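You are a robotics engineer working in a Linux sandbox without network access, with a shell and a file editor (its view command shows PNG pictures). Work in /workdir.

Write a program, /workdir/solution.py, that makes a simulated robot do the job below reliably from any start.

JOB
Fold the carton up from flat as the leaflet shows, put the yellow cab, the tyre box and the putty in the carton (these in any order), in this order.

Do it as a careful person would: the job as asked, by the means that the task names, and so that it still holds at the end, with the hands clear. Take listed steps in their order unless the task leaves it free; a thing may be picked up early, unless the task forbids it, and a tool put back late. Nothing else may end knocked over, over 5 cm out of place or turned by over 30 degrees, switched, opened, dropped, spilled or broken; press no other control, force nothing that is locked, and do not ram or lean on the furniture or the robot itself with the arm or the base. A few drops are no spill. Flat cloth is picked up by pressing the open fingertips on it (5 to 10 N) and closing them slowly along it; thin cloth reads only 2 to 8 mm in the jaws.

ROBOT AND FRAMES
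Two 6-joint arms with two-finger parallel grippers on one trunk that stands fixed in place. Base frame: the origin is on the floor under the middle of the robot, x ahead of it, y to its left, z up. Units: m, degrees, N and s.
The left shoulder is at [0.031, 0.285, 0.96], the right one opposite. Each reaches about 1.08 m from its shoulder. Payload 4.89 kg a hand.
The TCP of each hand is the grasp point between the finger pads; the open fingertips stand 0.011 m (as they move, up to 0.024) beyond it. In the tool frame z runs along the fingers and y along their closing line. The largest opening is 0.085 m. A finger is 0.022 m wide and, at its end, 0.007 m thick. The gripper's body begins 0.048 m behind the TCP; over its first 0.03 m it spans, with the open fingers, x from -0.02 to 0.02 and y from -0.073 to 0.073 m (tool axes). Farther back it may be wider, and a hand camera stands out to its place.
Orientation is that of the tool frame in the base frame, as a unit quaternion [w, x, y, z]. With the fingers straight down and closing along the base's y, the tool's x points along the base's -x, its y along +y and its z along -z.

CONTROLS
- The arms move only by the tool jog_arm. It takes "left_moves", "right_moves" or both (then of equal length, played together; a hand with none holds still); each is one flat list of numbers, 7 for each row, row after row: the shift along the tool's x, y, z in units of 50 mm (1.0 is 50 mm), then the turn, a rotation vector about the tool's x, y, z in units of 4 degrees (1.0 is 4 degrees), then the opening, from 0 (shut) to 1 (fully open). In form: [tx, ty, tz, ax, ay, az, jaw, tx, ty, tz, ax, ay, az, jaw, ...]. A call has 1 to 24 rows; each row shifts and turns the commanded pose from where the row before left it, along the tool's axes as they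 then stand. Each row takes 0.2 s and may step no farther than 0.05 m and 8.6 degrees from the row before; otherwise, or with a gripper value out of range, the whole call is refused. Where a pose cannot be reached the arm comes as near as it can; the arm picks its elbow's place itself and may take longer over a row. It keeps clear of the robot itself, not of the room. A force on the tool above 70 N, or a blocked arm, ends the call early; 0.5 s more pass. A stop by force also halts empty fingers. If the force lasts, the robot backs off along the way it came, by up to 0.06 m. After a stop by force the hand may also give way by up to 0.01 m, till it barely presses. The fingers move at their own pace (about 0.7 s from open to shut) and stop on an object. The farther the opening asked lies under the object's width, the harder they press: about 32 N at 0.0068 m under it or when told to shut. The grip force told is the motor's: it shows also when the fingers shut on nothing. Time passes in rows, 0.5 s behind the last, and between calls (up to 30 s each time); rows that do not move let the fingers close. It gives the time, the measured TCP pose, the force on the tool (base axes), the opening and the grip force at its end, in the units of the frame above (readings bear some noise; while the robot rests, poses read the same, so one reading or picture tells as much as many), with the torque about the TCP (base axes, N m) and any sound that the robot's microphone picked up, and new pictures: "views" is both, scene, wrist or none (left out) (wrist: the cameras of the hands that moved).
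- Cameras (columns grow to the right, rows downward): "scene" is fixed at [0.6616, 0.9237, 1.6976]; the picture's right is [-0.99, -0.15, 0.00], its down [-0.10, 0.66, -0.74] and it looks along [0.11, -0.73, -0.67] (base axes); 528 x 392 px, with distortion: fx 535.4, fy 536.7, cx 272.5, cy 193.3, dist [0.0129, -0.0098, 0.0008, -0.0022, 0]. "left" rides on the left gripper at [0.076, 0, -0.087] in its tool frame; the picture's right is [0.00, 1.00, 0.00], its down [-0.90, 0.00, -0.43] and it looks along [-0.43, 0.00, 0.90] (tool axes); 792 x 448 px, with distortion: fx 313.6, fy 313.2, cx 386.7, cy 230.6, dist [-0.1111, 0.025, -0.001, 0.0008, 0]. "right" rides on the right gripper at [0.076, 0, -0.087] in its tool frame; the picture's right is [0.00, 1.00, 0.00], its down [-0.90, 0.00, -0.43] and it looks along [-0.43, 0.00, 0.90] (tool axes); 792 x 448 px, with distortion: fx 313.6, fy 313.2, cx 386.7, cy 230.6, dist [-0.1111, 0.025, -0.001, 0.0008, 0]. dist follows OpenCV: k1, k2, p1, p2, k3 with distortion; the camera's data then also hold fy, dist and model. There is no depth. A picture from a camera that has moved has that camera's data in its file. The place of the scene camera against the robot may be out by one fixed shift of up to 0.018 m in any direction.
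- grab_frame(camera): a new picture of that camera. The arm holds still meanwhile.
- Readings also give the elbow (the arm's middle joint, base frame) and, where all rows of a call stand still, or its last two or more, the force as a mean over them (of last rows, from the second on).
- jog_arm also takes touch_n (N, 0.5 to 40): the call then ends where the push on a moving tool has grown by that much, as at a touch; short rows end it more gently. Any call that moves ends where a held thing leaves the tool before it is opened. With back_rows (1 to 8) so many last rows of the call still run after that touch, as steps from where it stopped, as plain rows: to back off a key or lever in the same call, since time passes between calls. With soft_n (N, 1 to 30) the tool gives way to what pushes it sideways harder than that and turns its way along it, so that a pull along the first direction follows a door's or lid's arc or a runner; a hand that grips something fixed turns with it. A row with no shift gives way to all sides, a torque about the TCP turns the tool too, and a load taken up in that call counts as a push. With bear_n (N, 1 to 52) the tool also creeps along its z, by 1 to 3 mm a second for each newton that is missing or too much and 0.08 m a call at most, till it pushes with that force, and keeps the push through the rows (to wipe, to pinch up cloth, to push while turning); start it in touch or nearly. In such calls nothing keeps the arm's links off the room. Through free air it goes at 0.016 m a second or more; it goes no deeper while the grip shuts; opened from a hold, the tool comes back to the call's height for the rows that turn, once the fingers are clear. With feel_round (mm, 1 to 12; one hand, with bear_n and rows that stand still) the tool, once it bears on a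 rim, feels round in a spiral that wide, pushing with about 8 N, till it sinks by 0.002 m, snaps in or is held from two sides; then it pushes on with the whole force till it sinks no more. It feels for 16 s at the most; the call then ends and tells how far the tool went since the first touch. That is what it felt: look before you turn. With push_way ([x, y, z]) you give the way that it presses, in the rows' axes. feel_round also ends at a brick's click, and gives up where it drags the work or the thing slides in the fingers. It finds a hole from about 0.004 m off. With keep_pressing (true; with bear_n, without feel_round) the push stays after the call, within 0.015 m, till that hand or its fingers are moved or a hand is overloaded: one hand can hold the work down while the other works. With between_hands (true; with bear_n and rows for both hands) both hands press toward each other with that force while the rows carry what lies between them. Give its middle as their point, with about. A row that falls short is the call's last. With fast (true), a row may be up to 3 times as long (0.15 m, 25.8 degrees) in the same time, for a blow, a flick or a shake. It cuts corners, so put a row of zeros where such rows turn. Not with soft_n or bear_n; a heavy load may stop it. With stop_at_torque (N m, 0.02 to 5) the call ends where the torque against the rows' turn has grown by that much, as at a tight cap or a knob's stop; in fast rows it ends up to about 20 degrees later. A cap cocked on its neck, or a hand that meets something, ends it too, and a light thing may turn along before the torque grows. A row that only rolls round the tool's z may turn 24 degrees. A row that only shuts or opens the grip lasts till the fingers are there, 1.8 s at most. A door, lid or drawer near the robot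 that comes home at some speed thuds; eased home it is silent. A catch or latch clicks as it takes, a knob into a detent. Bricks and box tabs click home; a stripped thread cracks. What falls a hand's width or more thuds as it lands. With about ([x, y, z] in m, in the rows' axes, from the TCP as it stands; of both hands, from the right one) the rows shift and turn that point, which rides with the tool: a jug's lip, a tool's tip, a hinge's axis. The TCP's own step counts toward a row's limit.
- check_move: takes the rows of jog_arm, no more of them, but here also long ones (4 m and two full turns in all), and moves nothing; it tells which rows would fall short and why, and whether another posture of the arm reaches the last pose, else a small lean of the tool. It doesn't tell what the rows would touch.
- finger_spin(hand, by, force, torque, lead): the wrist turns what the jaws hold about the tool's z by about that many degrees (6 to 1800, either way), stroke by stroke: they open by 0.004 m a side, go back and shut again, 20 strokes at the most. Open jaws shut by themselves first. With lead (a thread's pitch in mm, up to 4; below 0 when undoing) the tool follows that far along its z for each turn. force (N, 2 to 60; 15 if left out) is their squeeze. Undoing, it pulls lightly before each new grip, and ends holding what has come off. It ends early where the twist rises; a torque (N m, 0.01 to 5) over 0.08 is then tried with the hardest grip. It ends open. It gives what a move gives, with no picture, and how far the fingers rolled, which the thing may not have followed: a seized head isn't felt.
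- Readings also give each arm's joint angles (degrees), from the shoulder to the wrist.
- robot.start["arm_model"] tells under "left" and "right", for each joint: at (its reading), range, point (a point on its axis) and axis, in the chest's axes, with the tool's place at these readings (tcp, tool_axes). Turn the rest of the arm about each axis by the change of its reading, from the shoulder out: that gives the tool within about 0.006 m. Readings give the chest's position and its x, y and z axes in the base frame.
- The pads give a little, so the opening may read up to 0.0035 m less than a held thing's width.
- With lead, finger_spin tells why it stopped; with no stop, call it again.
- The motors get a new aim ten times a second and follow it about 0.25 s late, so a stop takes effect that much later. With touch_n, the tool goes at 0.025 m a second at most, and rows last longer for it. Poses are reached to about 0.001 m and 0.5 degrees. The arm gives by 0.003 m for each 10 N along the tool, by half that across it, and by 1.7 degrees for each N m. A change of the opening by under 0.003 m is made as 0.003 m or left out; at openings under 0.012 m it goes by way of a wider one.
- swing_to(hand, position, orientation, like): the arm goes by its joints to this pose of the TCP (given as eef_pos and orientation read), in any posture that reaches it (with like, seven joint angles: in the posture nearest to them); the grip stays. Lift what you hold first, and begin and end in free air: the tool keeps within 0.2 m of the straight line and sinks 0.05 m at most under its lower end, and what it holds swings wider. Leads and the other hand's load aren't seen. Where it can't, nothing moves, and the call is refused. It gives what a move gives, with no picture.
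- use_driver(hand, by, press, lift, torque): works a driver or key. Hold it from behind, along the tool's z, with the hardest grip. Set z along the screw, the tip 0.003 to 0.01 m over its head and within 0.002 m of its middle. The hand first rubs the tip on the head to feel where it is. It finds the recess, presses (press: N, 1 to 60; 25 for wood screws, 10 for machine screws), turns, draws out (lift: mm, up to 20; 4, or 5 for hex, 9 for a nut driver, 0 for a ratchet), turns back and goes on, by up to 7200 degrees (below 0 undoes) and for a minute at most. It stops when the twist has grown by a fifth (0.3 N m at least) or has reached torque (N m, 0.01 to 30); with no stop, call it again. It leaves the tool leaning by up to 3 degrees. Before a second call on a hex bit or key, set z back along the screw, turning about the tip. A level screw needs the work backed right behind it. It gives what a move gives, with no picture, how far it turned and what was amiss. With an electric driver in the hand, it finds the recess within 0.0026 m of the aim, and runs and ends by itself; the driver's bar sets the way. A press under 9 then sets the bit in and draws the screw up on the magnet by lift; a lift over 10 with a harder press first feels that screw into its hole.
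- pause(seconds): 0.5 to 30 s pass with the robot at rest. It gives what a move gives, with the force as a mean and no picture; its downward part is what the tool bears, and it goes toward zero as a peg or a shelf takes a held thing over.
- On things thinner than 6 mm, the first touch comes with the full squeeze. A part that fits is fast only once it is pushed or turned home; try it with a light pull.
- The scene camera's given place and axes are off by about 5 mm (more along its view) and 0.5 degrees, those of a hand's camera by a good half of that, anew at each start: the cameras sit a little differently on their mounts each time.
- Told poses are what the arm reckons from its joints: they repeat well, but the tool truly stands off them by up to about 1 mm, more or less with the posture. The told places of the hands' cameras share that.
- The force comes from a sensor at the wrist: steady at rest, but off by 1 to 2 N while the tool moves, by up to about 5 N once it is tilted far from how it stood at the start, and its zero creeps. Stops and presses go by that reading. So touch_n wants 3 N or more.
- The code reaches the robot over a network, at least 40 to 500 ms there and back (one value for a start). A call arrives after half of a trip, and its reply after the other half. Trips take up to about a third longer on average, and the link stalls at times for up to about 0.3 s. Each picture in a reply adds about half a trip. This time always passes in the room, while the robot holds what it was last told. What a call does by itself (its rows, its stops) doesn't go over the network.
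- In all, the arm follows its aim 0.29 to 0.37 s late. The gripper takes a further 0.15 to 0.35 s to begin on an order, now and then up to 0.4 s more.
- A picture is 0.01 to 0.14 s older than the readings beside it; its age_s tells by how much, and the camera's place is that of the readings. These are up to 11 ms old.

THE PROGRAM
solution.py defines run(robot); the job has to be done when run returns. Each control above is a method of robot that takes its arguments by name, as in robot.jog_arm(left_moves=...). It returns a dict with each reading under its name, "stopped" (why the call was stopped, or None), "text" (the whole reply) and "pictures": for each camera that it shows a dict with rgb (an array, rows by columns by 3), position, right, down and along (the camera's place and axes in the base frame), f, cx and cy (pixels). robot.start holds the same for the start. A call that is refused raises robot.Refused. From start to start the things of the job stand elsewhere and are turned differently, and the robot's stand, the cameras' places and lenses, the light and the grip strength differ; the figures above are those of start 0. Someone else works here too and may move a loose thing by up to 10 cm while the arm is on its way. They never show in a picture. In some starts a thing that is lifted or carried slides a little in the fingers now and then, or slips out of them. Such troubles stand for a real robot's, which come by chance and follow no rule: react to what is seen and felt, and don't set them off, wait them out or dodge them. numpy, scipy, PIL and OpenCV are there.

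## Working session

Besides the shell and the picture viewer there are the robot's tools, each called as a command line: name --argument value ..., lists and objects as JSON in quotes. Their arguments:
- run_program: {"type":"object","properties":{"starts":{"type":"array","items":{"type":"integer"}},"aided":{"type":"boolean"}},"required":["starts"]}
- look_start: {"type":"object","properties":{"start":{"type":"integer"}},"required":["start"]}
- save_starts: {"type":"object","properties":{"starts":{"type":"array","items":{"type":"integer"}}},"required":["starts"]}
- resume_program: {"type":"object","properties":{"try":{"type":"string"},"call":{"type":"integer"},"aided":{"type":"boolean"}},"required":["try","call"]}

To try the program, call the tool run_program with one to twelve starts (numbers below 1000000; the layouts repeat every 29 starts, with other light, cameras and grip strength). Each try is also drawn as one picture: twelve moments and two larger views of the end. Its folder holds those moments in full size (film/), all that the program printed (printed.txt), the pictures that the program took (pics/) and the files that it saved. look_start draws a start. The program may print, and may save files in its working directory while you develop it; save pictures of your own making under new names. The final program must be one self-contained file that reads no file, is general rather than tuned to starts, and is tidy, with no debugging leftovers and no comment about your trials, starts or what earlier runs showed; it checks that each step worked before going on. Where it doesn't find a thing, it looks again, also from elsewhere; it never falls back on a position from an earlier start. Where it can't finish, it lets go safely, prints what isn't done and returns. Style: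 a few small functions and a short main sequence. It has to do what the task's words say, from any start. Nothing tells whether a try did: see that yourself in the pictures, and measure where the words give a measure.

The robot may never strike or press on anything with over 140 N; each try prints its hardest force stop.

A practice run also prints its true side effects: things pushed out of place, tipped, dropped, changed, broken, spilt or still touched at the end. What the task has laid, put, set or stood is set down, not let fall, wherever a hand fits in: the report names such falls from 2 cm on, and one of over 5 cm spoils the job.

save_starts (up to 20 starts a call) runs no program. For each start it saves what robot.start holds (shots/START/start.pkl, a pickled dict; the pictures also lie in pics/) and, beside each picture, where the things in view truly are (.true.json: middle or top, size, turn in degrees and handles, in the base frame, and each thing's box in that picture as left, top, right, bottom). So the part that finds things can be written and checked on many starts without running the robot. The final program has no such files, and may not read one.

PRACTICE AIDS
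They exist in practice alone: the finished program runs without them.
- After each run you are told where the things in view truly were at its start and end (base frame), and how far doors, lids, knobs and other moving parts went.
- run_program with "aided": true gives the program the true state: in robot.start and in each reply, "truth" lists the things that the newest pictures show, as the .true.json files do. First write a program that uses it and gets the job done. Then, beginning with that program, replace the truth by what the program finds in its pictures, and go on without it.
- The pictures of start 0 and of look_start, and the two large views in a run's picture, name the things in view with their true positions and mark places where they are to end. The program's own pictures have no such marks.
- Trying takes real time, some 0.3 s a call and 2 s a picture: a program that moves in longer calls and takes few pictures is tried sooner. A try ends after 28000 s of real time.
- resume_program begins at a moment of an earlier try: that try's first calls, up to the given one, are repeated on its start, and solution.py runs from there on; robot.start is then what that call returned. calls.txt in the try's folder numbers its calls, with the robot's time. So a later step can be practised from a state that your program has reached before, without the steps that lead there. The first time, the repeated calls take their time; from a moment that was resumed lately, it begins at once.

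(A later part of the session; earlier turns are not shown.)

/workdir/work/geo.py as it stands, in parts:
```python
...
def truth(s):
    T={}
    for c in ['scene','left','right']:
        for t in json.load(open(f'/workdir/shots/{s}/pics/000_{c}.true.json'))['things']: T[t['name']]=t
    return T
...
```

```bash
cd /workdir/work; cat lib.py; cat t2.py t3.py t4.py lay.py kin.py last.sh pics.sh; ls /workdir/runs | head -60
```

```text
import numpy as np, cv2, re, pickle, os
from scipy.spatial.transform import Rotation as Rot
np.set_printoptions(precision=4,suppress=True,linewidth=200)
TABLE=0.74
def out(*a):
    with open('log.txt','a') as f: print(*a,file=f)
def unit(v): v=np.array(v,float); return v/np.linalg.norm(v)
def rot(ax,deg): return Rot.from_rotvec(unit(ax)*np.radians(deg)).as_matrix()
DOWN=np.diag([-1.,1,-1])
def pose_of(r, hand):
    w,x,y,z = r[hand+'_orientation']
    return np.array(r[hand+'_eef_pos'],float), Rot.from_quat([x,y,z,w]).as_matrix()
def axes(z,x):
    z=unit(z); x=unit(np.array(x,float)-z*(z@np.array(x,float))); return np.c_[x,np.cross(z,x),z]
def line(a,b,step=0.04,turn=7,n=None):
    (p0,R0,j0),(p1,R1,j1)=a,b
    rv=Rot.from_matrix(R0.T@R1).as_rotvec()
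    n=n or int(max(1,np.ceil(np.linalg.norm(p1-p0)/step),np.ceil(np.degrees(np.linalg.norm(rv))/turn)))
    return [(p0+(p1-p0)*k/n,R0@Rot.from_rotvec(rv*k/n).as_matrix(),j1) for k in range(1,n+1)]
def reach_of(w): return (11+np.sqrt(57.15**2-(w/2-4.9)**2)-43.0-0.9*(1-w/85))/1000
class Rig:
    def __init__(s,robot):
        s.robot=robot; s.r=robot.start; s.T={}; s.n=0; s.verbose=60
        s.cmd={h:(*pose_of(s.r,h),1.0 if s.r[h+'_grip_width']>0.08 else (0.0 if s.r[h+'_grip_width']<0.003 else s.r[h+'_grip_width']/0.085)) for h in('left','right')}
        s.note()
    def note(s):
        s.fresh=set()
        for t in s.r.get('truth') or []:
            s.T[t['name']]=t; s.fresh.add(t['name'])
    def sync(s,h): s.cmd[h]=(*pose_of(s.r,h),s.cmd[h][2])
    def play(s,left=None,right=None,views='none',**kw):
        P={h:list(p) for h,p in(('left',left),('right',right)) if p}
        n=max(map(len,P.values()))
        for h in P: P[h]+= [P[h][-1]]*(n-len(P[h]))
        for i in range(0,n,24):
            a={}
            for h in P:
                rows=[];p0,R0,_=s.cmd[h]
                for p,R,j in P[h][i:i+24]:
                    rows+=[*(R0.T@(p-p0)/0.05),*(np.degrees(Rot.from_matrix(R0.T@R).as_rotvec())/4),j]; p0,R0=p,R
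                a[h+'_moves']=[round(float(v),5) for v in rows]
            s.r=s.robot.jog_arm(**a,views=views if i+24>=n else 'none',**kw); s.note(); s.n+=1
            for h in P: s.cmd[h]=P[h][i:i+24][-1]
            if s.r['stopped'] or 'bear_n' in kw or 'soft_n' in kw:
                for h in P: s.sync(h)
                if s.r['stopped']: break
        return s.r
    def path(s,h,goals,step=0.04,turn=7):
        res=[];a=s.cmd[h]
        for g in goals: res+=line(a,g,step,turn); a=g
        return res
    def go(s,h,*goals,step=0.04,turn=7,**kw): return s.play(**{h:s.path(h,goals,step,turn)},**kw)
    def both(s,L,R,step=0.04,turn=7,**kw): return s.play(s.path('left',L,step,turn),s.path('right',R,step,turn),**kw)
    def frame(s):
        c=s.T['carton']; a=(c['yaw']%180)-90
        e=[]
        for n,sg in(('carton left inner wall',1),('carton right inner wall',1),('carton left outer wall',1),('carton right outer wall',1)):
            if n in s.fresh:
                d=np.array(s.T[n]['pivot'])-c['centre']; e.append(np.degrees(np.arctan2(d[1],d[0]))%180-90)
        if e and abs(np.mean(e)-a)<0.8: a=np.mean(e)
        s.o=np.array([*c['centre'][:2],TABLE]); s.F=rot([0,0,1],a); s.yaw=a
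    def at(s,tip,R,w=0.0):
        R=s.F@R
        return (s.o+s.F@(np.array(tip,float)/1000)-R[:,2]*reach_of(w),R,w/85)
    def tip(s,h):
        p,R=pose_of(s.r,h); return s.F.T@(p+R[:,2]*reach_of(1000*s.r[h+'_grip_width'])-s.o)*1000
    def parts(s):
        c=s.T['carton']; res={}
        for n in s.fresh:
            t=s.T[n]
            if 'pivot' in t:
                d=s.F.T@(np.array(t['pivot'])-c['centre'])
                w=n.split()
                if w[-1]=='ear': k='e'+('L' if d[1]>0 else 'R')+('B' if d[0]>0 else 'F')
                elif w[1] in('front','back'): k='w'+('B' if d[0]>0 else 'F')
                else:
                    sign=1 if (w[1]=='right')==(np.sin(np.radians(c['yaw']))>0) else -1
                    k=('L' if sign>0 else 'R')+{'outer':'1','wall':'2','inner':'3'}[w[2]]
                res[k]=t['now']
        return dict(sorted(res.items()))
    def log(s,tag,*hands):
        r=s.r; m=f"[{s.n}] {tag} t={r['clock']}"
        for h in hands:
            m+=f" | {h[0].upper()} tip {np.round(s.tip(h),1)} F {np.round(s.F.T@np.array(r[h+'_ft_force']),1)} w {r[h+'_grip_width']*1000:.1f}"
        if r['stopped']: m+=' STOP '+str(r['stopped'])[:s.verbose]
        known=('clock','left_','right_','chest','left joints','right joints','truth')
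        ex=[l for l in r['text'].split('\n') if not l.startswith(known) and l.strip() and l.strip()!=str(r['stopped']).strip()]
        if ex: m+=' EX '+' / '.join(ex)[:300]
        if 'carton' in s.fresh:
            c=s.T['carton']; m+=f"\n      C {np.round(s.F.T@(np.array(c['centre'])-s.o)*1000)} yaw {c['yaw']%180-90-s.yaw:.0f} tilt {c['tilt']} "+' '.join(f'{k}={v:.0f}' for k,v in s.parts().items())
        out(m)
def brief(g,tag,h,*keys):
    P=g.parts(); c=g.T['carton']
    out(f"[{g.n}] {tag}: F {np.round(g.F.T@np.array(g.r[h+'_ft_force']),1)} "+' '.join(f'{k}={P.get(k)}' for k in keys)+f" C {np.round(g.F.T@(np.array(c['centre'])-g.o)*1000)} yaw {c['yaw']%180-90-g.yaw:.0f} tilt {c['tilt']}"+(' STOP '+g.r['stopped'][:80] if g.r['stopped'] else ''))
exec(open('src/a_base.py').read()+open('src/b_see.py').read())
from data import *
from t1 import true_place
np.set_printoptions(precision=1,suppress=True,linewidth=200)
res={}
for s in (0,8,10,12,18,21,24,28):
    D=views(f'031_start{s}',('calib',)); V=[View(d['pic']) for d in D]; C=true_place(D[0]['T'])
    c=search(V[1],BLANK,place(800,150),300,np.arange(-90,90,2.))
    c,q,trim=fit_carton(V,BLANK,c,True); d=inv(C)@c
    print(s,d[:2,3],round(yaw_of(d),2),round(q,2),np.round(trim,2),[np.round((inv(c)@fit_carton([v],BLANK,c)[0])[:2,3],1) for v in V])
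    for v in V:
        f=sight_marks(v,BLANK,c,4); e=misfit(f,v.camera,c)
        for (m,_),x in zip(f,e): res.setdefault((m.kind,*np.abs(m.middle[:2])),[]).append(x*np.sign(m.normal@m.middle))
for k,v in res.items(): print(k,len(v),np.round(np.percentile(v,[10,50,90]),2))
v=V[1]; t=np.arange(-150,150,0.33); u=np.arange(-260,260,0.33)
im=v.sample(v.rgb,apply(c,grid(t,u,3.))); cv2.imwrite('v.png',np.nan_to_num(im)[...,::-1])
exec(open('src/a_base.py').read()+open('src/b_see.py').read()+open('src/c_things.py').read())
from data import *
from sheet import sheet
from t1 import true_place
import time
np.set_printoptions(precision=1,suppress=True,linewidth=200)
ims=[]
for s in (0,8,10,12,18,21,24,28):
    D=views(f'031_start{s}'); V=[View(d['pic']) for d in D if d['tag']=='calib']
    c=search(V[1],BLANK,place(800,150),300,np.arange(-90,90,2.)); c,q,trim=fit_frame(V,BLANK,c,(12,6,3),True)
    S=[View(d['pic']) for d in D if d['tag']=='survey']; _,q2,trim=fit_frame(S,BLANK,c,(12,6,3),True); print(q2,trim)
    t=time.time(); e=find_edge(V+S,c); print(s,'q',round(q,2),'edge',e[:2,3],round(yaw_of(e),2),round(time.time()-t,1))
    xs,ys=np.arange(-20,480,3.),np.arange(-800,100,3.)
    ims.append(cv2.applyColorMap(np.clip(bare_table(S+V,e,xs,ys)*3,0,255).astype(np.uint8)[::-1,::-1],cv2.COLORMAP_JET))
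    for n in GOODS:
        o=f'   {n:10s}'
        for d in D:
            if d['tag'] not in('survey',n): continue
            t=time.time(); th=find_thing(View(d['pic'],trim),n,e); T=d['T'].get(n)
            if th is None or T is None: o+=' | none'; continue
            dd=inv(place(T['centre'][0]*1000,T['centre'][1]*1000,T['yaw']))@th.frame
            o+=f" | {dd[:2,3]} {(yaw_of(dd)+90)%180-90:.0f} h{th.size[2]:.0f} d{th.doubt:.1f}"
        print(o,round(time.time()-t,2))
sheet(ims,4,'v.png',1.3)
exec(open('src/a_base.py').read()+open('src/b_see.py').read()+open('src/c_things.py').read())
from data import *
from sheet import sheet
from geo import project
def px(v,P):
    q=apply(inv(v.camera),P); return cv2.projectPoints(q,np.zeros(3),np.zeros(3),v.lens,v.dist)[0][:,0]
ims=[]
for s in (0,21,24,28):
    for d in views(f'031_start{s}',GOODS):
        v=View(d['pic']); n=d['tag']; e=place(560,0,-45 if s==28 else 0); T=d['T'][n]; im=cv2.resize(d['pic']['rgb'][110:280,305:475,::-1].copy(),None,fx=2,fy=2)
        def draw(P,col): cv2.polylines(im,[cv2.convexHull(((P-[305,110]+0.25)*2*16).astype(np.int32))],True,col,1,cv2.LINE_AA,4)
        sh=GOODS[n].shape; sh=sh-[0,0,sh[:,2].min()]
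        draw(px(v,apply(place(T['centre'][0]*1000,T['centre'][1]*1000,T['yaw']),sh)),(0,0,255))
        r,_=outline(v,n,e); draw(px(v,v.meet(r,0)),(255,255,0))
        ims.append(im)
D=views('031_start12',('calib',))
sheet(ims,6,'v.png',0.85)
sheet([d['pic']['rgb'][...,::-1].copy() for d in D],3,'l.png',0.73)
a,b=cv2.imread('v.png'),cv2.imread('l.png'); w=min(a.shape[1],b.shape[1]); cv2.imwrite('v.png',np.r_[a[:,:w],b[:,:w]])
from top import *
import sys
OUT=np.array([(66.5,108),(67.5,171),(63,238),(-63,238),(-67.5,171),(-68.5,165),(-113,165),(-128,142),(-130,105)]); OUT=np.r_[[(130,105),(128,142),(113,165),(68.5,165)],OUT[1:]]; OUT=np.r_[OUT,-OUT]/1000
def R2(a): c,s=np.cos(np.radians(a)),np.sin(np.radians(a)); return np.array([[c,-s],[s,c]])
res=0.003
def px(P): P=np.array(P); return np.c_[(0.75-P[:,1])/res,(1.3-P[:,0])/res].round().astype(np.int32)
for part,rng in (('a',range(0,15)),('b',range(15,29))):
  ims=[]
  for s in rng:
    st=start(s); im=topview(st['pictures']['scene'],0.4,1.3,-0.55,0.75,res)
    T=truth(s); c=T['carton']
    cv2.polylines(im,[px(OUT@R2(c['yaw']%180-90).T+c['centre'][:2])],True,(0,0,255),1)
    for n in('yellow cab','tyre box','putty'):
        t=T[n]; q=np.array([(1,1),(1,-1),(-1,-1),(-1,1)])*np.array(t['size'][:2])/2
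        cv2.polylines(im,[px(q@R2(t['yaw']).T+t['centre'][:2])],True,(255,0,255),1)
    for x in (0.6,0.7,1.0): cv2.line(im,(0,int((1.3-x)/res)),(20,int((1.3-x)/res)),(255,255,0),1)
    for y in (0,): cv2.line(im,(int((0.75-y)/res),280),(int((0.75-y)/res),400),(255,255,0),1)
    ims.append(im)
  sheet(ims,4,f'lay_{part}.png',1,list(rng))
import numpy as np
from lib import rot,DOWN,unit,reach_of
SIDE={'left':1,'right':-1}
def slack(h,p,R):
    s=SIDE[h]; W=p-0.242*R[:,2]-np.array([0.06,0.42*s,0.96])
    pan=np.arctan2(W[1],W[0])+s*np.arcsin(0.127/np.hypot(W[0],W[1]))
    n=np.array([-np.sin(pan),np.cos(pan),0]); a=unit(np.cross(R[:,2],n))
    V=W-0.1*a; V-=n*(V@n)
    return 0.817-np.linalg.norm(V)
def roll_joint(h,p,R):
    s=SIDE[h]; W=p-0.242*R[:,2]-np.array([0.06,0.42*s,0.96])
    pan=np.arctan2(W[1],W[0])+s*np.arcsin(0.127/np.hypot(W[0],W[1]))
    n=np.array([-np.sin(pan),np.cos(pan),0]); a=unit(np.cross(R[:,2],n))
    return np.degrees(np.arctan2(R[:,1]@a,-R[:,0]@a))
def tool(pitch=0,lean=0,roll=0): return rot([1,0,0],-lean)@rot([0,1,0],pitch)@rot([0,0,1],roll)@DOWN
if __name__=='__main__':
    from geo import *
    for h in SIDE:
        st=start(9); p=np.array(st[h+'_eef_pos']); print(slack(h,p,DOWN),roll_joint(h,p,DOWN),st[h+'_joint angles'],0.817-np.sqrt(.425**2+.392**2+2*.425*.392*np.cos(np.radians(st[h+'_joint angles'][3]))))
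    poses={'drag':((0,-145,60),tool(0,-10)),'back':((90,-40,60),tool(0,-25,90)),'wall':((8,-45,90),tool(0,-25)),'floor':((0,-35,90),tool(0,-20,90)),'ear':((45,-70,95),tool(6,-10)),'raise':((0,-72,75),tool()),'pack':((0,67,130),tool())}
    for xc in (0.63,0.66,0.70,0.73,0.765):
        res={}
        for k,(t,R) in poses.items():
            ys=[y for y in np.arange(-0.2,0.5,0.005) if slack('right',np.array([xc,y,0.74])+np.array(t)/1000-R[:,2]*0.024,R)>0.012]
            res[k]=round(float(max(ys)),3)
        print(xc,res)
    for s in range(29):
        T=truth(s); o=[]
        for n in('yellow cab','tyre box','putty'):
            t=T[n]; p=np.array([*t['centre'][:2],0.74+t['size'][2]-0.012]); best=[]
            for k in (range(4) if n!='putty' else np.arange(0,4,0.2)):
                a=t['yaw']+90*k
                ok=[tl for tl in range(0,70,3) if min(slack('right',p+[0,0,dz],rot([0,0,1],a)@tool(-tl)) for dz in(0,0.06))>0.01]
                best.append(ok[0] if ok else 99)
            if min(best)>0: o.append((n,min(best[0],best[2]) if n!='putty' else min(best),min(best)))
        if o: print(s,o)
#!/bin/bash
d=$(ls -d /workdir/runs/* | tail -1); echo $d; cat $d/log.txt 2>/dev/null || ls $d
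#!/bin/bash
# pics.sh N cols scale : last N pictures of the last run
d=$(ls -d /workdir/runs/* | tail -1)
cd /workdir/work; python -c "
from sheet import *
import glob
f=sorted(glob.glob('$d/pics/*.png'))[-$1:]
sheet(f,$2,'v.png',$3,[x.split('/')[-1] for x in f])
"
003_start0
004_start9
005_start9
006_start9
007_start9
008_start9
009_start9
010_start9
011_start9
012_start9
013_start9
014_start9
015_start9
016_start9
017_start9
018_start9
019_start9
020_start9
021_start9
022_start9
023_start9
024_start9
025_start9
026_start9
027_start9
028_start9
029_start9
030_start9
031_start0
031_start10
031_start12
031_start18
031_start21
031_start24
031_start28
031_start8
```

View /workdir/start0/pics/000_scene.png

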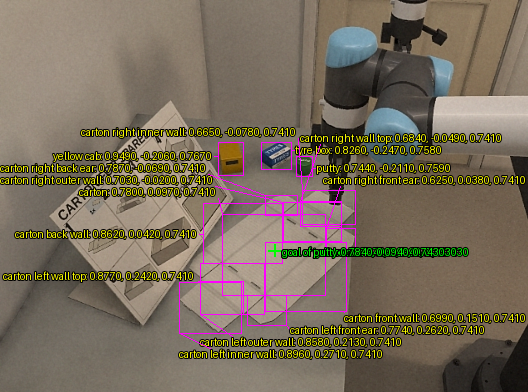

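View /workdir/work/lay_a.png

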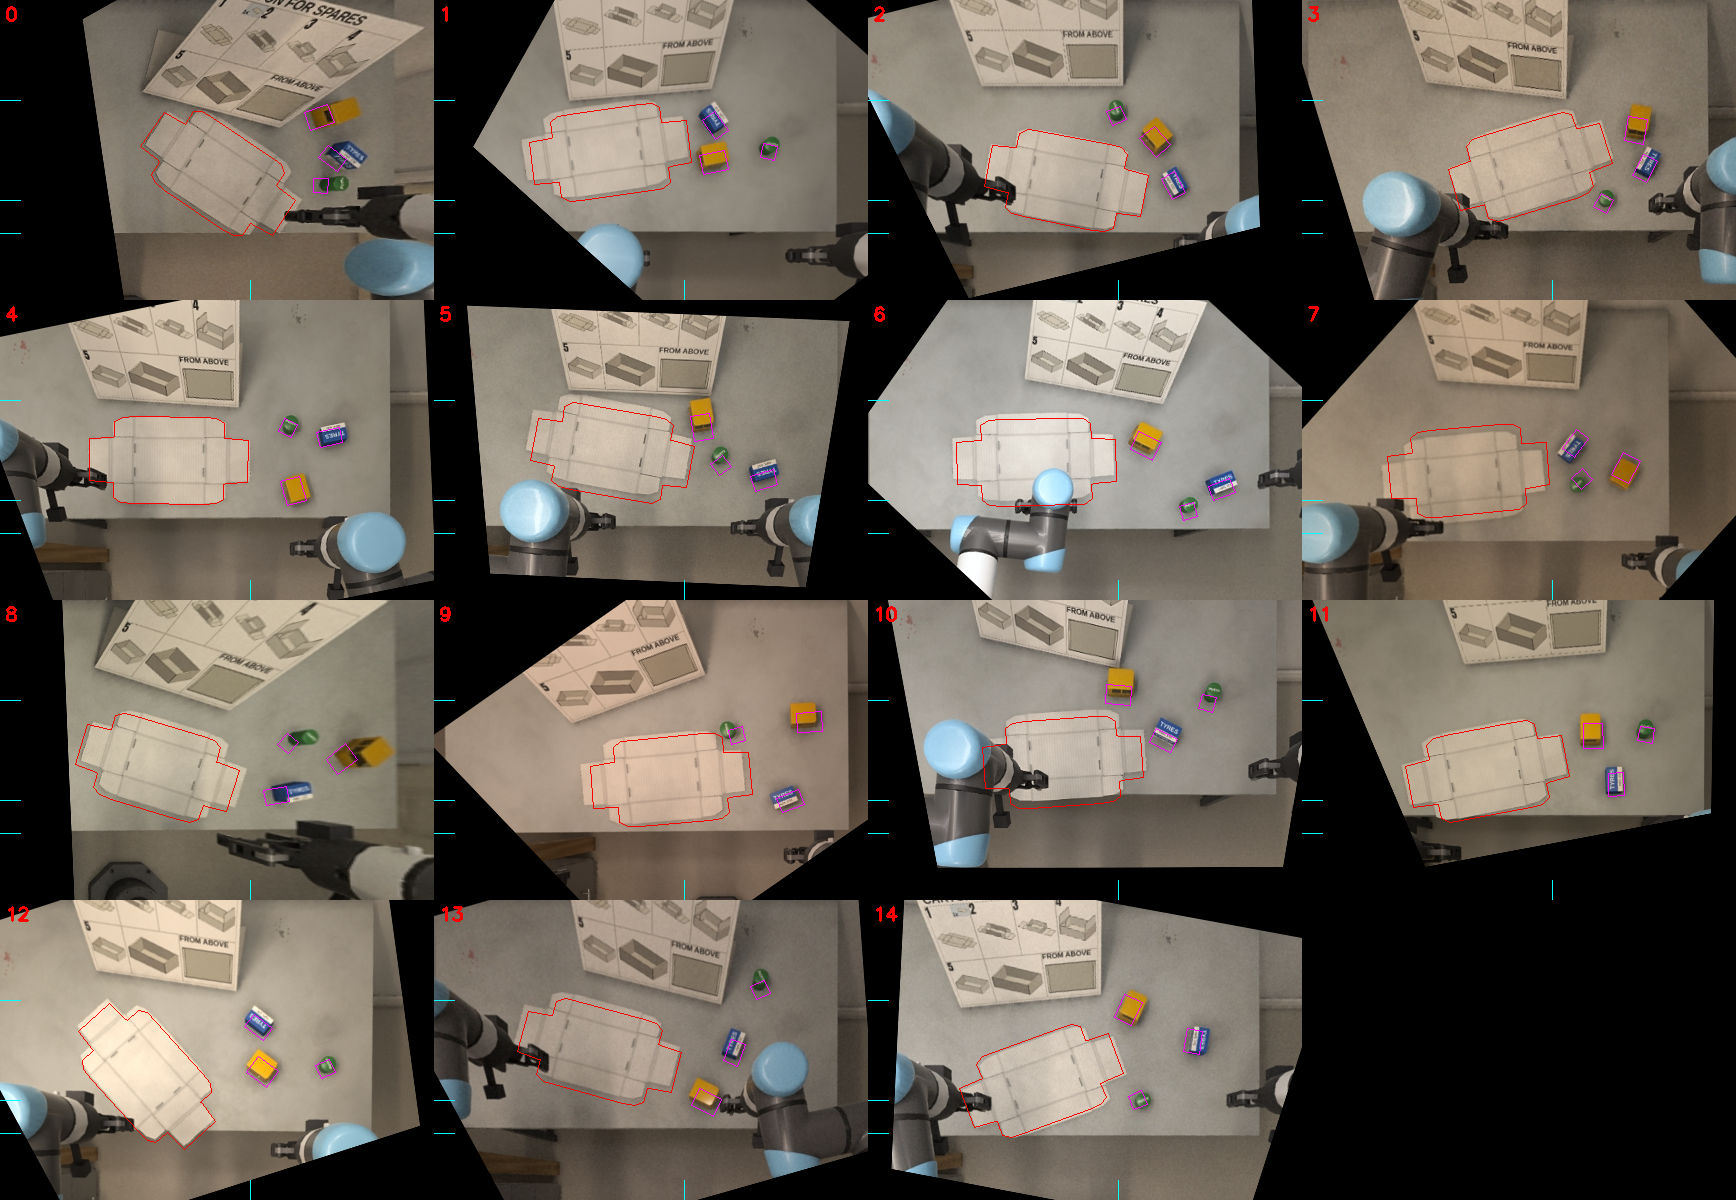

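View /workdir/work/lay_b.png

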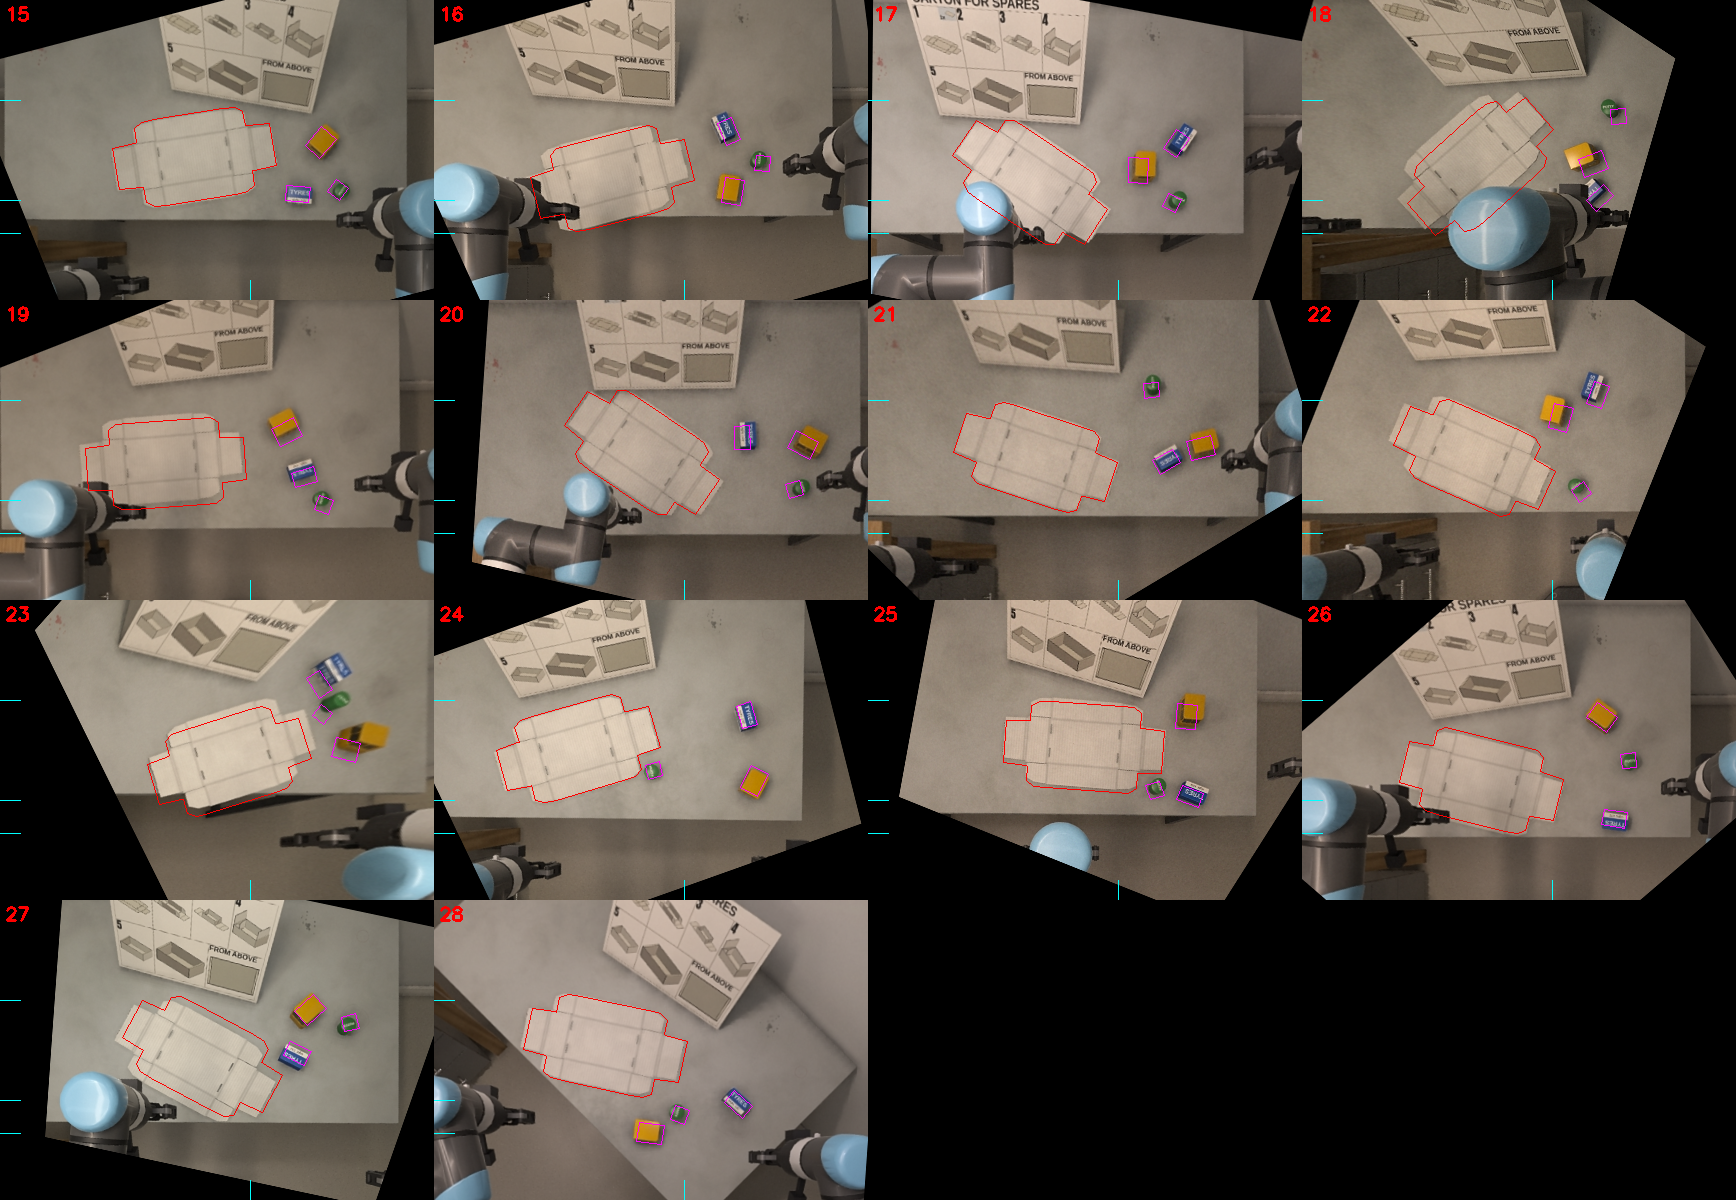

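```bash
cd /workdir/work; cat geo.py t1.py; python -c "
from geo import *
import json
for s in range(29):
    T=truth(s); c=T['carton']
    print(s,'C',[round(1000*v) for v in c['centre'][:2]],c['yaw']%180-90,*[(n[:3],[round(1000*v) for v in T[n]['centre'][:2]],T[n]['yaw']) for n in('yellow cab','tyre box','putty')])
print(list(T))
print(T['putty'],T['carton'])
"; cat /workdir/runs/030_start9/printed.txt | tail -30; ls /workdir/runs/030_start9
```

```text
import json,pickle,numpy as np,cv2
def truth(s):
    T={}
    for c in ['scene','left','right']:
        for t in json.load(open(f'/workdir/shots/{s}/pics/000_{c}.true.json'))['things']: T[t['name']]=t
    return T
def start(s): return pickle.load(open(f'/workdir/shots/{s}/start.pkl','rb'))
def project(cam,P):
    P=np.asarray(P,float)-np.asarray(cam['position'])
    z=P@np.asarray(cam['along']); x=P@np.asarray(cam['right'])/z; y=P@np.asarray(cam['down'])/z
    k1,k2,p1,p2,k3=cam['dist']; r2=x*x+y*y; g=1+k1*r2+k2*r2**2+k3*r2**3
    xd=x*g+2*p1*x*y+p2*(r2+2*x*x); yd=y*g+p1*(r2+2*y*y)+2*p2*x*y
    return np.stack([cam['f']*xd+cam['cx'],cam['fy']*yd+cam['cy']],-1)
def loadpic(path):
    cam=json.load(open(path+'.json')); cam['rgb']=cv2.imread(path+'.png')[...,::-1].copy(); return cam
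exec(open('src/a_base.py').read()+open('src/b_see.py').read())
from geo import truth,start
import time
np.set_printoptions(precision=1,suppress=True,linewidth=200)
def true_place(T):
    c=T['carton']; e=[]
    a,b=T.get('carton left inner wall'),T.get('carton right inner wall')
    yaw=c['yaw']%180-90
    if a and b:
        d=np.array(a['pivot'])-b['pivot']; yaw=np.degrees(np.arctan2(d[1],d[0]))%180-90
    return place(c['centre'][0]*1000,c['centre'][1]*1000,yaw)
if __name__=='__main__':
  for s in range(29):
    st=start(s); C=true_place(truth(s)); o=f'{s}'
    for h in SIDE:
        t=time.time(); v=View(st['pictures'][h]); c=search(v,BLANK,place(800,150),300,np.arange(-90,90,2.)); 
        d0=inv(C)@c
        c,q,trim=fit_carton([v],BLANK,c,True); d=inv(C)@c
        o+=f' | {h} coarse {d0[:2,3]} {yaw_of(d0):.1f} fine {d[:2,3]} {yaw_of(d):.1f} q {q:.2f} t {time.time()-t:.1f}'
    print(o)
0 C [780, 97] -34.0 ('yel', [949, -206], 110.0) ('tyr', [826, -247], -129.0) ('put', [744, -211], -3.0)
1 C [844, 222] 8.0 ('yel', [814, -88], 102.0) ('tyr', [926, -92], 35.0) ('put', [846, -253], 77.0)
2 C [759, 156] -11.0 ('yel', [876, -110], -139.0) ('tyr', [744, -165], -150.0) ('put', [954, 6], 22.0)
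3 C [801, 67] 17.0 ('yel', [911, -250], -10.0) ('tyr', [796, -278], 152.0) ('put', [691, -154], 59.0)
4 C [820, 245] -1.0 ('yel', [728, -129], -164.0) ('tyr', [889, -238], 102.0) ('put', [917, -113], -115.0)
5 C [842, 216] -10.0 ('yel', [918, -53], 9.0) ('tyr', [760, -239], 106.0) ('put', [805, -109], -52.0)
6 C [815, 246] 1.0 ('yel', [864, -82], -116.0) ('tyr', [733, -310], -69.0) ('put', [667, -211], -73.0)
7 C [789, 251] 5.0 ('yel', [797, -221], 151.0) ('tyr', [871, -69], 143.0) ('put', [765, -88], -48.0)
8 C [798, 280] -17.0 ('yel', [824, -274], -52.0) ('tyr', [714, -79], -79.0) ('put', [871, -112], -132.0)
9 C [761, 40] 5.0 ('yel', [935, -376], 93.0) ('tyr', [698, -318], -69.0) ('put', [895, -157], 13.0)
10 C [814, 167] 4.0 ('yel', [1016, 0], 86.0) ('tyr', [879, -135], -117.0) ('put', [992, -267], -104.0)
11 C [787, 194] 11.0 ('yel', [894, -122], -179.0) ('tyr', [748, -191], 2.0) ('put', [897, -281], 80.0)
12 C [772, 310] -48.0 ('yel', [786, -36], 54.0) ('tyr', [920, -25], 53.0) ('put', [794, -225], 25.0)
13 C [845, 254] -15.0 ('yel', [694, -66], 64.0) ('tyr', [843, -150], -21.0) ('put', [1031, -228], -155.0)
14 C [759, 231] 20.0 ('yel', [972, -29], 155.0) ('tyr', [877, -224], 172.0) ('put', [701, -58], -68.0)
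15 C [831, 168] 9.0 ('yel', [874, -211], 139.0) ('tyr', [719, -142], -95.0) ('put', [732, -263], -36.0)
16 C [765, 216] 14.0 ('yel', [727, -145], 170.0) ('tyr', [907, -134], -156.0) ('put', [811, -235], 174.0)
17 C [754, 265] -34.0 ('yel', [790, -59], 178.0) ('tyr', [871, -174], -34.0) ('put', [693, -160], 65.0)
18 C [802, 216] 42.0 ('yel', [810, -122], 111.0) ('tyr', [707, -142], 133.0) ('put', [952, -198], -84.0)
19 C [810, 254] 4.0 ('yel', [905, -110], 117.0) ('tyr', [770, -162], 107.0) ('put', [686, -220], -18.0)
20 C [843, 128] -34.0 ('yel', [867, -356], -118.0) ('tyr', [888, -173], -178.0) ('put', [734, -331], 16.0)
21 C [829, 248] -18.0 ('yel', [858, -248], 104.0) ('tyr', [816, -144], 119.0) ('put', [1031, -99], 6.0)
22 C [827, 233] -24.0 ('yel', [947, -25], 165.0) ('tyr', [1017, -137], -20.0) ('put', [726, -87], 126.0)
23 C [817, 64] 17.0 ('yel', [852, -287], -104.0) ('tyr', [1049, -207], -146.0) ('put', [958, -216], 52.0)
24 C [855, 319] 16.0 ('yel', [758, -210], 153.0) ('tyr', [956, -187], -163.0) ('put', [790, 91], -167.0)
25 C [860, 104] -4.0 ('yel', [951, -204], -4.0) ('tyr', [712, -215], 69.0) ('put', [730, -109], -161.0)
26 C [759, 213] -14.0 ('yel', [949, -148], 54.0) ('tyr', [645, -186], 82.0) ('put', [819, -229], -85.0)
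27 C [832, 144] -28.0 ('yel', [972, -180], -48.0) ('tyr', [841, -142], 63.0) ('put', [933, -299], 105.0)
28 C [864, 237] -12.0 ('yel', [601, 102], 83.0) ('tyr', [688, -162], -132.0) ('put', [657, 14], 161.0)
['carton', 'yellow cab', 'carton inside', 'tyre box', 'putty', 'carton right back ear', 'carton back wall', 'carton right outer wall', 'carton right wall top', 'carton right inner wall', 'carton left back ear']
{'name': 'putty', 'centre': [0.657, 0.014, 0.759], 'size': [0.044, 0.044, 0.038], 'yaw': 161.0, 'tilt': 0, 'foot_top_z': [0.74, 0.778], 'box': [513, 237, 557, 279]} {'name': 'carton', 'centre': [0.864, 0.237, 0.741], 'size': [0.216, 0.133, 0.003], 'yaw': 78.0, 'tilt': 0, 'foot_top_z': [0.74, 0.743], 'box': [574, 312, 697, 373]}
calls.txt
film
film.png
log.txt
pics
printed.txt
solution.py
```

```bash
cd /workdir/runs; for r in 012 013 015 019 028 030; do echo "== $r"; sed -n '/^def run/,$p' ${r}_start9/solution.py; done; echo; diff <(sed -n '/^def raise_end/,/^def hold_ears/p' 015_start9/solution.py | head -12) <(sed -n '/^def raise_end/,/^def hold_ears/p' 030_start9/solution.py| head -12); cat 030_start9/log.txt | cut -c1-220
```

```text
== 012
def run(robot):
    g=Rig(robot); g.frame()
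    for k in range(3):
        T=np.array([0.645,0.07])
        if abs(g.o[0]-T[0])<0.005 and abs(g.yaw)<1.5: break
        drag(g,g.o[:2]+(T-g.o[:2])*1.05,0); g.frame(); out('dragged',g.o,g.yaw,g.r['clock'])
    preset_back(g); g.frame()
    hold(g,'right',8,-45,tool(0,-25),30,60); brief(g,'hold','right'); g.frame()
    fold_wall(g,-1,-10)
    let_go(g,'right',20); g.frame(); hold(g,'right',-8,-45,tool(0,-25),30,20); brief(g,'hold','right'); g.frame()
    fold_wall(g,1,24)
    let_go(g,'right'); g.play(left=[g.cmd['left']],right=[g.cmd['right']],views='both'); g.log('end','left','right')
== 013
def run(robot):
    g=Rig(robot); g.frame()
    for h in ('left','right'):
        o=OTHER[h]
        g.go(h,g.at([0,SIDE[h]*160,110],tool(0,10*SIDE[h])))
        hold_floor(g,o,35); brief(g,'hold',o); g.frame()
        for f in (-1,1): fold_ear(g,h,f,78)
        let_go(g,o); g.play(left=[g.cmd['left']],right=[g.cmd['right']],views='both'); g.log('end','left','right')
== 015
def run(robot):
    g=Rig(robot); g.frame()
    h='right'; o=OTHER[h]; s=SIDE[h]
    hold_floor(g,o,35,30,w=60); brief(g,'hold',o); g.frame()
    lift_end(g,h); g.frame()
    raise_end(g,h)
    robot.grab_frame(camera=h); robot.grab_frame(camera=o)
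== 019
def run(robot):
    g=Rig(robot); g.frame()
    h='right'; o=OTHER[h]; s=SIDE[h]
    g.cmd[o]=(*g.cmd[o][:2],60/85)
    let_go(g,o,20)
    hold_ears(g,o); g.frame()
    pinch_end(g,h)
== 028
def run(robot):
    g=Rig(robot); g.frame()
    h='right'; o=OTHER[h]; s=SIDE[h]; R=tool()
    g.cmd[o]=(*g.cmd[o][:2],53/85)
    def P(u,z,w): return g.at([0,s*(u+w/2),z],R,w)
    g.play(**{h:[P(72,75,w) for w in (5,10,10,15,20,20,25,30,30,35,40,42,42)]}); elog(g,h,'open')
    g.go(h,P(72,35,42),step=0.004); elog(g,h,f'z 35')
    g.play(**{h:[P(u,z,w) for u,z,w in ((73,31,42),(75,27,38),(76,23,38),(78,19,34),(79,15,34),(79,13,34))]}); elog(g,h,'low')
    for w in (30,26,22,18,14,10,6):
        u=110.5-max(w,10)
        g.play(**{h:[g.at([0,s*(u+max(w,10)/2),13],R,w)]*3}); elog(g,h,f'w {w} grip {g.r[h+"_gripper_force"]}')
    for w in (13,16,19,40):
        g.play(**{h:[g.at([0,s*105,13],R,w)]*3}); elog(g,h,f'w {w} grip {g.r[h+"_gripper_force"]}')
    g.go(h,g.at([0,s*104.5,90],R,40),g.at([0,s*50,100],R,40),views='wrist'); elog(g,h,f'up')
== 030
def run(robot):
    g=Rig(robot); g.frame()
    h='right'; o=OTHER[h]; s=SIDE[h]; R=tool()
    g.cmd[o]=(*g.cmd[o][:2],53/85)
    g.go(o,rise(g,o,100)); elog(g,h,'ears free'); g.frame()
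    press_ridge(g,h)
    hold_floor(g,'right',35,30,w=60)
    h='left'
    g.go(h,(*g.cmd[h][:2],0)); g.frame()
    lift_end(g,h); raise_end(g,h)
    let_go(g,'right',100); g.go('right',g.at([0,-200,150],tool())); g.frame()
    lock_end(g,h); press_ridge(g,h)
    g.go(h,g.at([0,0,200],tool(),85),views='both'); g.log('end',h)

10,12c10
< def run(robot):
<     g=Rig(robot); g.frame()
<     h='right'; o=OTHER[h]; s=SIDE[h]
---
> def hold_ears(g,h,force=12):
[1] ears free tip [  0. -48.  99.] w 39.8: F [-0.5  0.2  0.4] R1=89.6 R2=79.8 R3=99.5 eRF=89.6 eRB=None wF=84.0 wB=89.5 C [0. 0. 1.] yaw 0 tilt 0
[5] ridge tip [  -1. -102.   64.] w 0.0: F [-4.   1.1 19.4] R1=90.1 R2=88.6 R3=90.8 eRF=89.7 eRB=None wF=87.6 wB=89.4 C [0. 0. 2.] yaw 0 tilt 0
    ['heard: click, click']
[6] ridge tip [  -1. -103.   64.] w 0.0: F [-4.1  1.  19.7] R1=90.0 R2=89.6 R3=89.8 eRF=89.7 eRB=None wF=87.6 wB=89.4 C [0. 0. 2.] yaw 0 tilt 0
[8] free tip [  -1. -103.  100.] w 0.0: F [-0.4  0.6  0.3] R1=89.5 R2=89.6 R3=89.8 eRF=89.6 eRB=None wF=87.6 wB=89.4 C [0. 0. 1.] yaw 0 tilt 0
[13] under tip [-63. 215. -21.] w 0.0: F [-1.  -0.9 -1.2] L1=0.3 L2=0.1 L3=-0.0 eLF=79.8 eLB=78.2 wF=87.6 wB=88.8 C [0. 0. 1.] yaw 0 tilt 0
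[14] top tip [-55. 140. 100.] w 0.0: F [-1.   0.5 -1.4] L1=74.6 L2=6.7 L3=5.9 eLF=88.0 eLB=87.9 wF=87.3 wB=87.1 C [0. 0. 1.] yaw 0 tilt 0
[15] back tip [-56. 216.  14.] w 0.0: F [-0.3 -0.4 -1.2] L1=36.6 L2=1.3 L3=1.4 eLF=83.7 eLB=82.4 wF=87.4 wB=87.3 C [0. 0. 1.] yaw 0 tilt 0
[16] free tip [-86. 216.  14.] w 0.0: F [-0.6 -0.4 -1.3] L1=36.6 L2=1.3 L3=1.4 eLF=83.7 eLB=82.4 wF=87.4 wB=87.3 C [0. 0. 1.] yaw 0 tilt 0
[17] behind tip [  1. 228.  30.] w 0.0: F [-1.8  0.5  1.8] L1=36.3 L2=1.3 L3=1.4 eLF=83.7 eLB=82.4 wF=87.4 wB=87.4 C [0. 0. 1.] yaw 0 tilt 0
[18] up tip [  1. 121. 112.] w 0.0: F [-0.6  1.3  0.3] L1=85.5 L2=4.9 L3=4.2 eLF=89.1 eLB=89.1 wF=87.5 wB=87.4 C [0. 0. 1.] yaw 0 tilt 0
[19] phi 30 tip [  1.  88. 108.] w 0.0: F [-0.9  3.1  1.2] L1=90.4 L2=19.8 L3=13.4 eLF=90.0 eLB=90.0 wF=87.5 wB=87.5 C [0. 0. 1.] yaw 0 tilt 0
[20] phi 60 tip [ 1. 78. 95.] w 0.0: F [0.1 1.6 2.1] L1=90.4 L2=37.6 L3=13.6 eLF=90.0 eLB=90.0 wF=87.5 wB=87.5 C [0. 0. 1.] yaw 0 tilt 0
[21] phi 90 tip [ 1. 72. 74.] w 0.0: F [-1.9  0.3  2. ] L1=89.0 L2=69.1 L3=12.6 eLF=89.5 eLB=89.5 wF=87.5 wB=87.5 C [0. 0. 1.] yaw 0 tilt 0
[25] open tip [ 1. 93. 75.] w 43.3: F [-0.7  0.9  1.2] L1=87.2 L2=73.6 L3=7.8 eLF=89.3 eLB=89.3 wF=87.6 wB=87.6 C [ 1. -4.  1.] yaw 0 tilt 0
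[26] z 35 tip [ 2. 92. 36.] w 43.7: F [-0.1 -0.2  3.5] L1=88.5 L2=98.5 L3=37.7 eLF=89.5 eLB=89.5 wF=87.6 wB=87.6 C [ 1. -4.  1.] yaw 0 tilt 0
[27] low tip [ 1. 96. 14.] w 34.7: F [-1.1  1.9  3.8] L1=89.0 L2=98.4 L3=54.8 eLF=89.5 eLB=89.5 wF=87.6 wB=87.6 C [1. 3. 1.] yaw 0 tilt 0
[28] w 26 grip 3.5 tip [ 1. 97. 12.] w 26.5: F [-0.6  0.8  0.2] L1=89.1 L2=97.1 L3=64.5 eLF=89.5 eLB=89.5 wF=87.6 wB=87.6 C [0. 0. 1.] yaw 0 tilt 0
[29] w 18 grip 7.5 tip [  0. 101.  13.] w 21.1: F [-0.1  0.9 -0.1] L1=89.0 L2=83.2 L3=84.1 eLF=89.5 eLB=89.5 wF=87.6 wB=87.6 C [0. 2. 2.] yaw 0 tilt 0
[30] w 14 grip 8.7 tip [  1. 103.  13.] w 17.9: F [-0.6  0.9  0.2] L1=89.2 L2=76.5 L3=94.4 eLF=89.5 eLB=89.5 wF=87.6 wB=87.7 C [0. 2. 1.] yaw 0 tilt 0
[31] w 10 grip 3.1 tip [  1. 105.  13.] w 10.9: F [-0.6  0.7 -0.4] L1=89.8 L2=70.3 L3=108.2 eLF=89.6 eLB=89.6 wF=87.6 wB=87.7 C [0. 1. 1.] yaw 0 tilt 0
[32] w 6 grip 7.6 tip [  1. 105.  13.] w 9.4: F [-0.5  0.7 -0.4] L1=89.9 L2=71.5 L3=108.6 eLF=89.6 eLB=89.6 wF=87.6 wB=87.7 C [0. 0. 2.] yaw 0 tilt 0
[33] w 13 grip 0.0 tip [  1. 105.  12.] w 12.9: F [-0.3  0.8 -0.4] L1=89.7 L2=76.7 L3=102.4 eLF=89.6 eLB=89.6 wF=87.6 wB=87.7 C [0. 1. 1.] yaw 0 tilt 0
[34] w 16 grip 0.0 tip [  1. 105.  12.] w 15.6: F [-0.6  0.9 -0.3] L1=89.7 L2=76.7 L3=102.4 eLF=89.6 eLB=89.6 wF=87.6 wB=87.7 C [0. 1. 1.] yaw 0 tilt 0
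[35] w 19 grip 0.0 tip [  1. 105.  12.] w 18.7: F [-0.6  0.9 -0.3] L1=89.7 L2=76.7 L3=102.4 eLF=89.6 eLB=89.6 wF=87.6 wB=87.7 C [0. 1. 1.] yaw 0 tilt 0
[36] w 40 grip 0.0 tip [  1. 105.  13.] w 40.2: F [-0.4  1.  -0.1] L1=89.7 L2=76.7 L3=102.4 eLF=89.6 eLB=89.6 wF=87.6 wB=87.7 C [0. 1. 1.] yaw 0 tilt 0
[37] up tip [  0. 104.  90.] w 40.2: F [-0.6  0.8 -0.3] L1=89.7 L2=76.7 L3=102.4 eLF=89.6 eLB=89.6 wF=87.6 wB=87.7 C [0. 1. 1.] yaw 0 tilt 0
[41] ridge tip [  1. 101.  65.] w 0.0: F [-5.6  0.7 19.8] L1=90.0 L2=92.9 L3=87.5 eLF=89.6 eLB=89.6 wF=89.2 wB=89.2 C [0. 1. 2.] yaw 0 tilt 0
    ['heard: click, click']
[42] ridge tip [  1. 101.  65.] w 0.0: F [-5.6  0.6 19.6] L1=90.0 L2=92.9 L3=87.5 eLF=89.6 eLB=89.6 wF=89.3 wB=89.3 C [0. 1. 2.] yaw 0 tilt 0
[44] free tip [  1. 102. 100.] w 0.0: F [-0.8  0.7 -0.5] L1=89.6 L2=92.7 L3=86.7 eLF=89.6 eLB=89.6 wF=89.3 wB=89.3 C [0. 1. 1.] yaw 0 tilt 0
[45] end t=391.2 | L tip [ -0.6  -0.2 199.4] F [-0.2  1.2 -0.7] w 84.6
      C [0. 1. 1.] yaw 0 tilt 0 L1=90 L2=93 L3=87 R1=90 R2=90 R3=90 eLB=90 eLF=90 eRF=90 wB=89 wF=89
```

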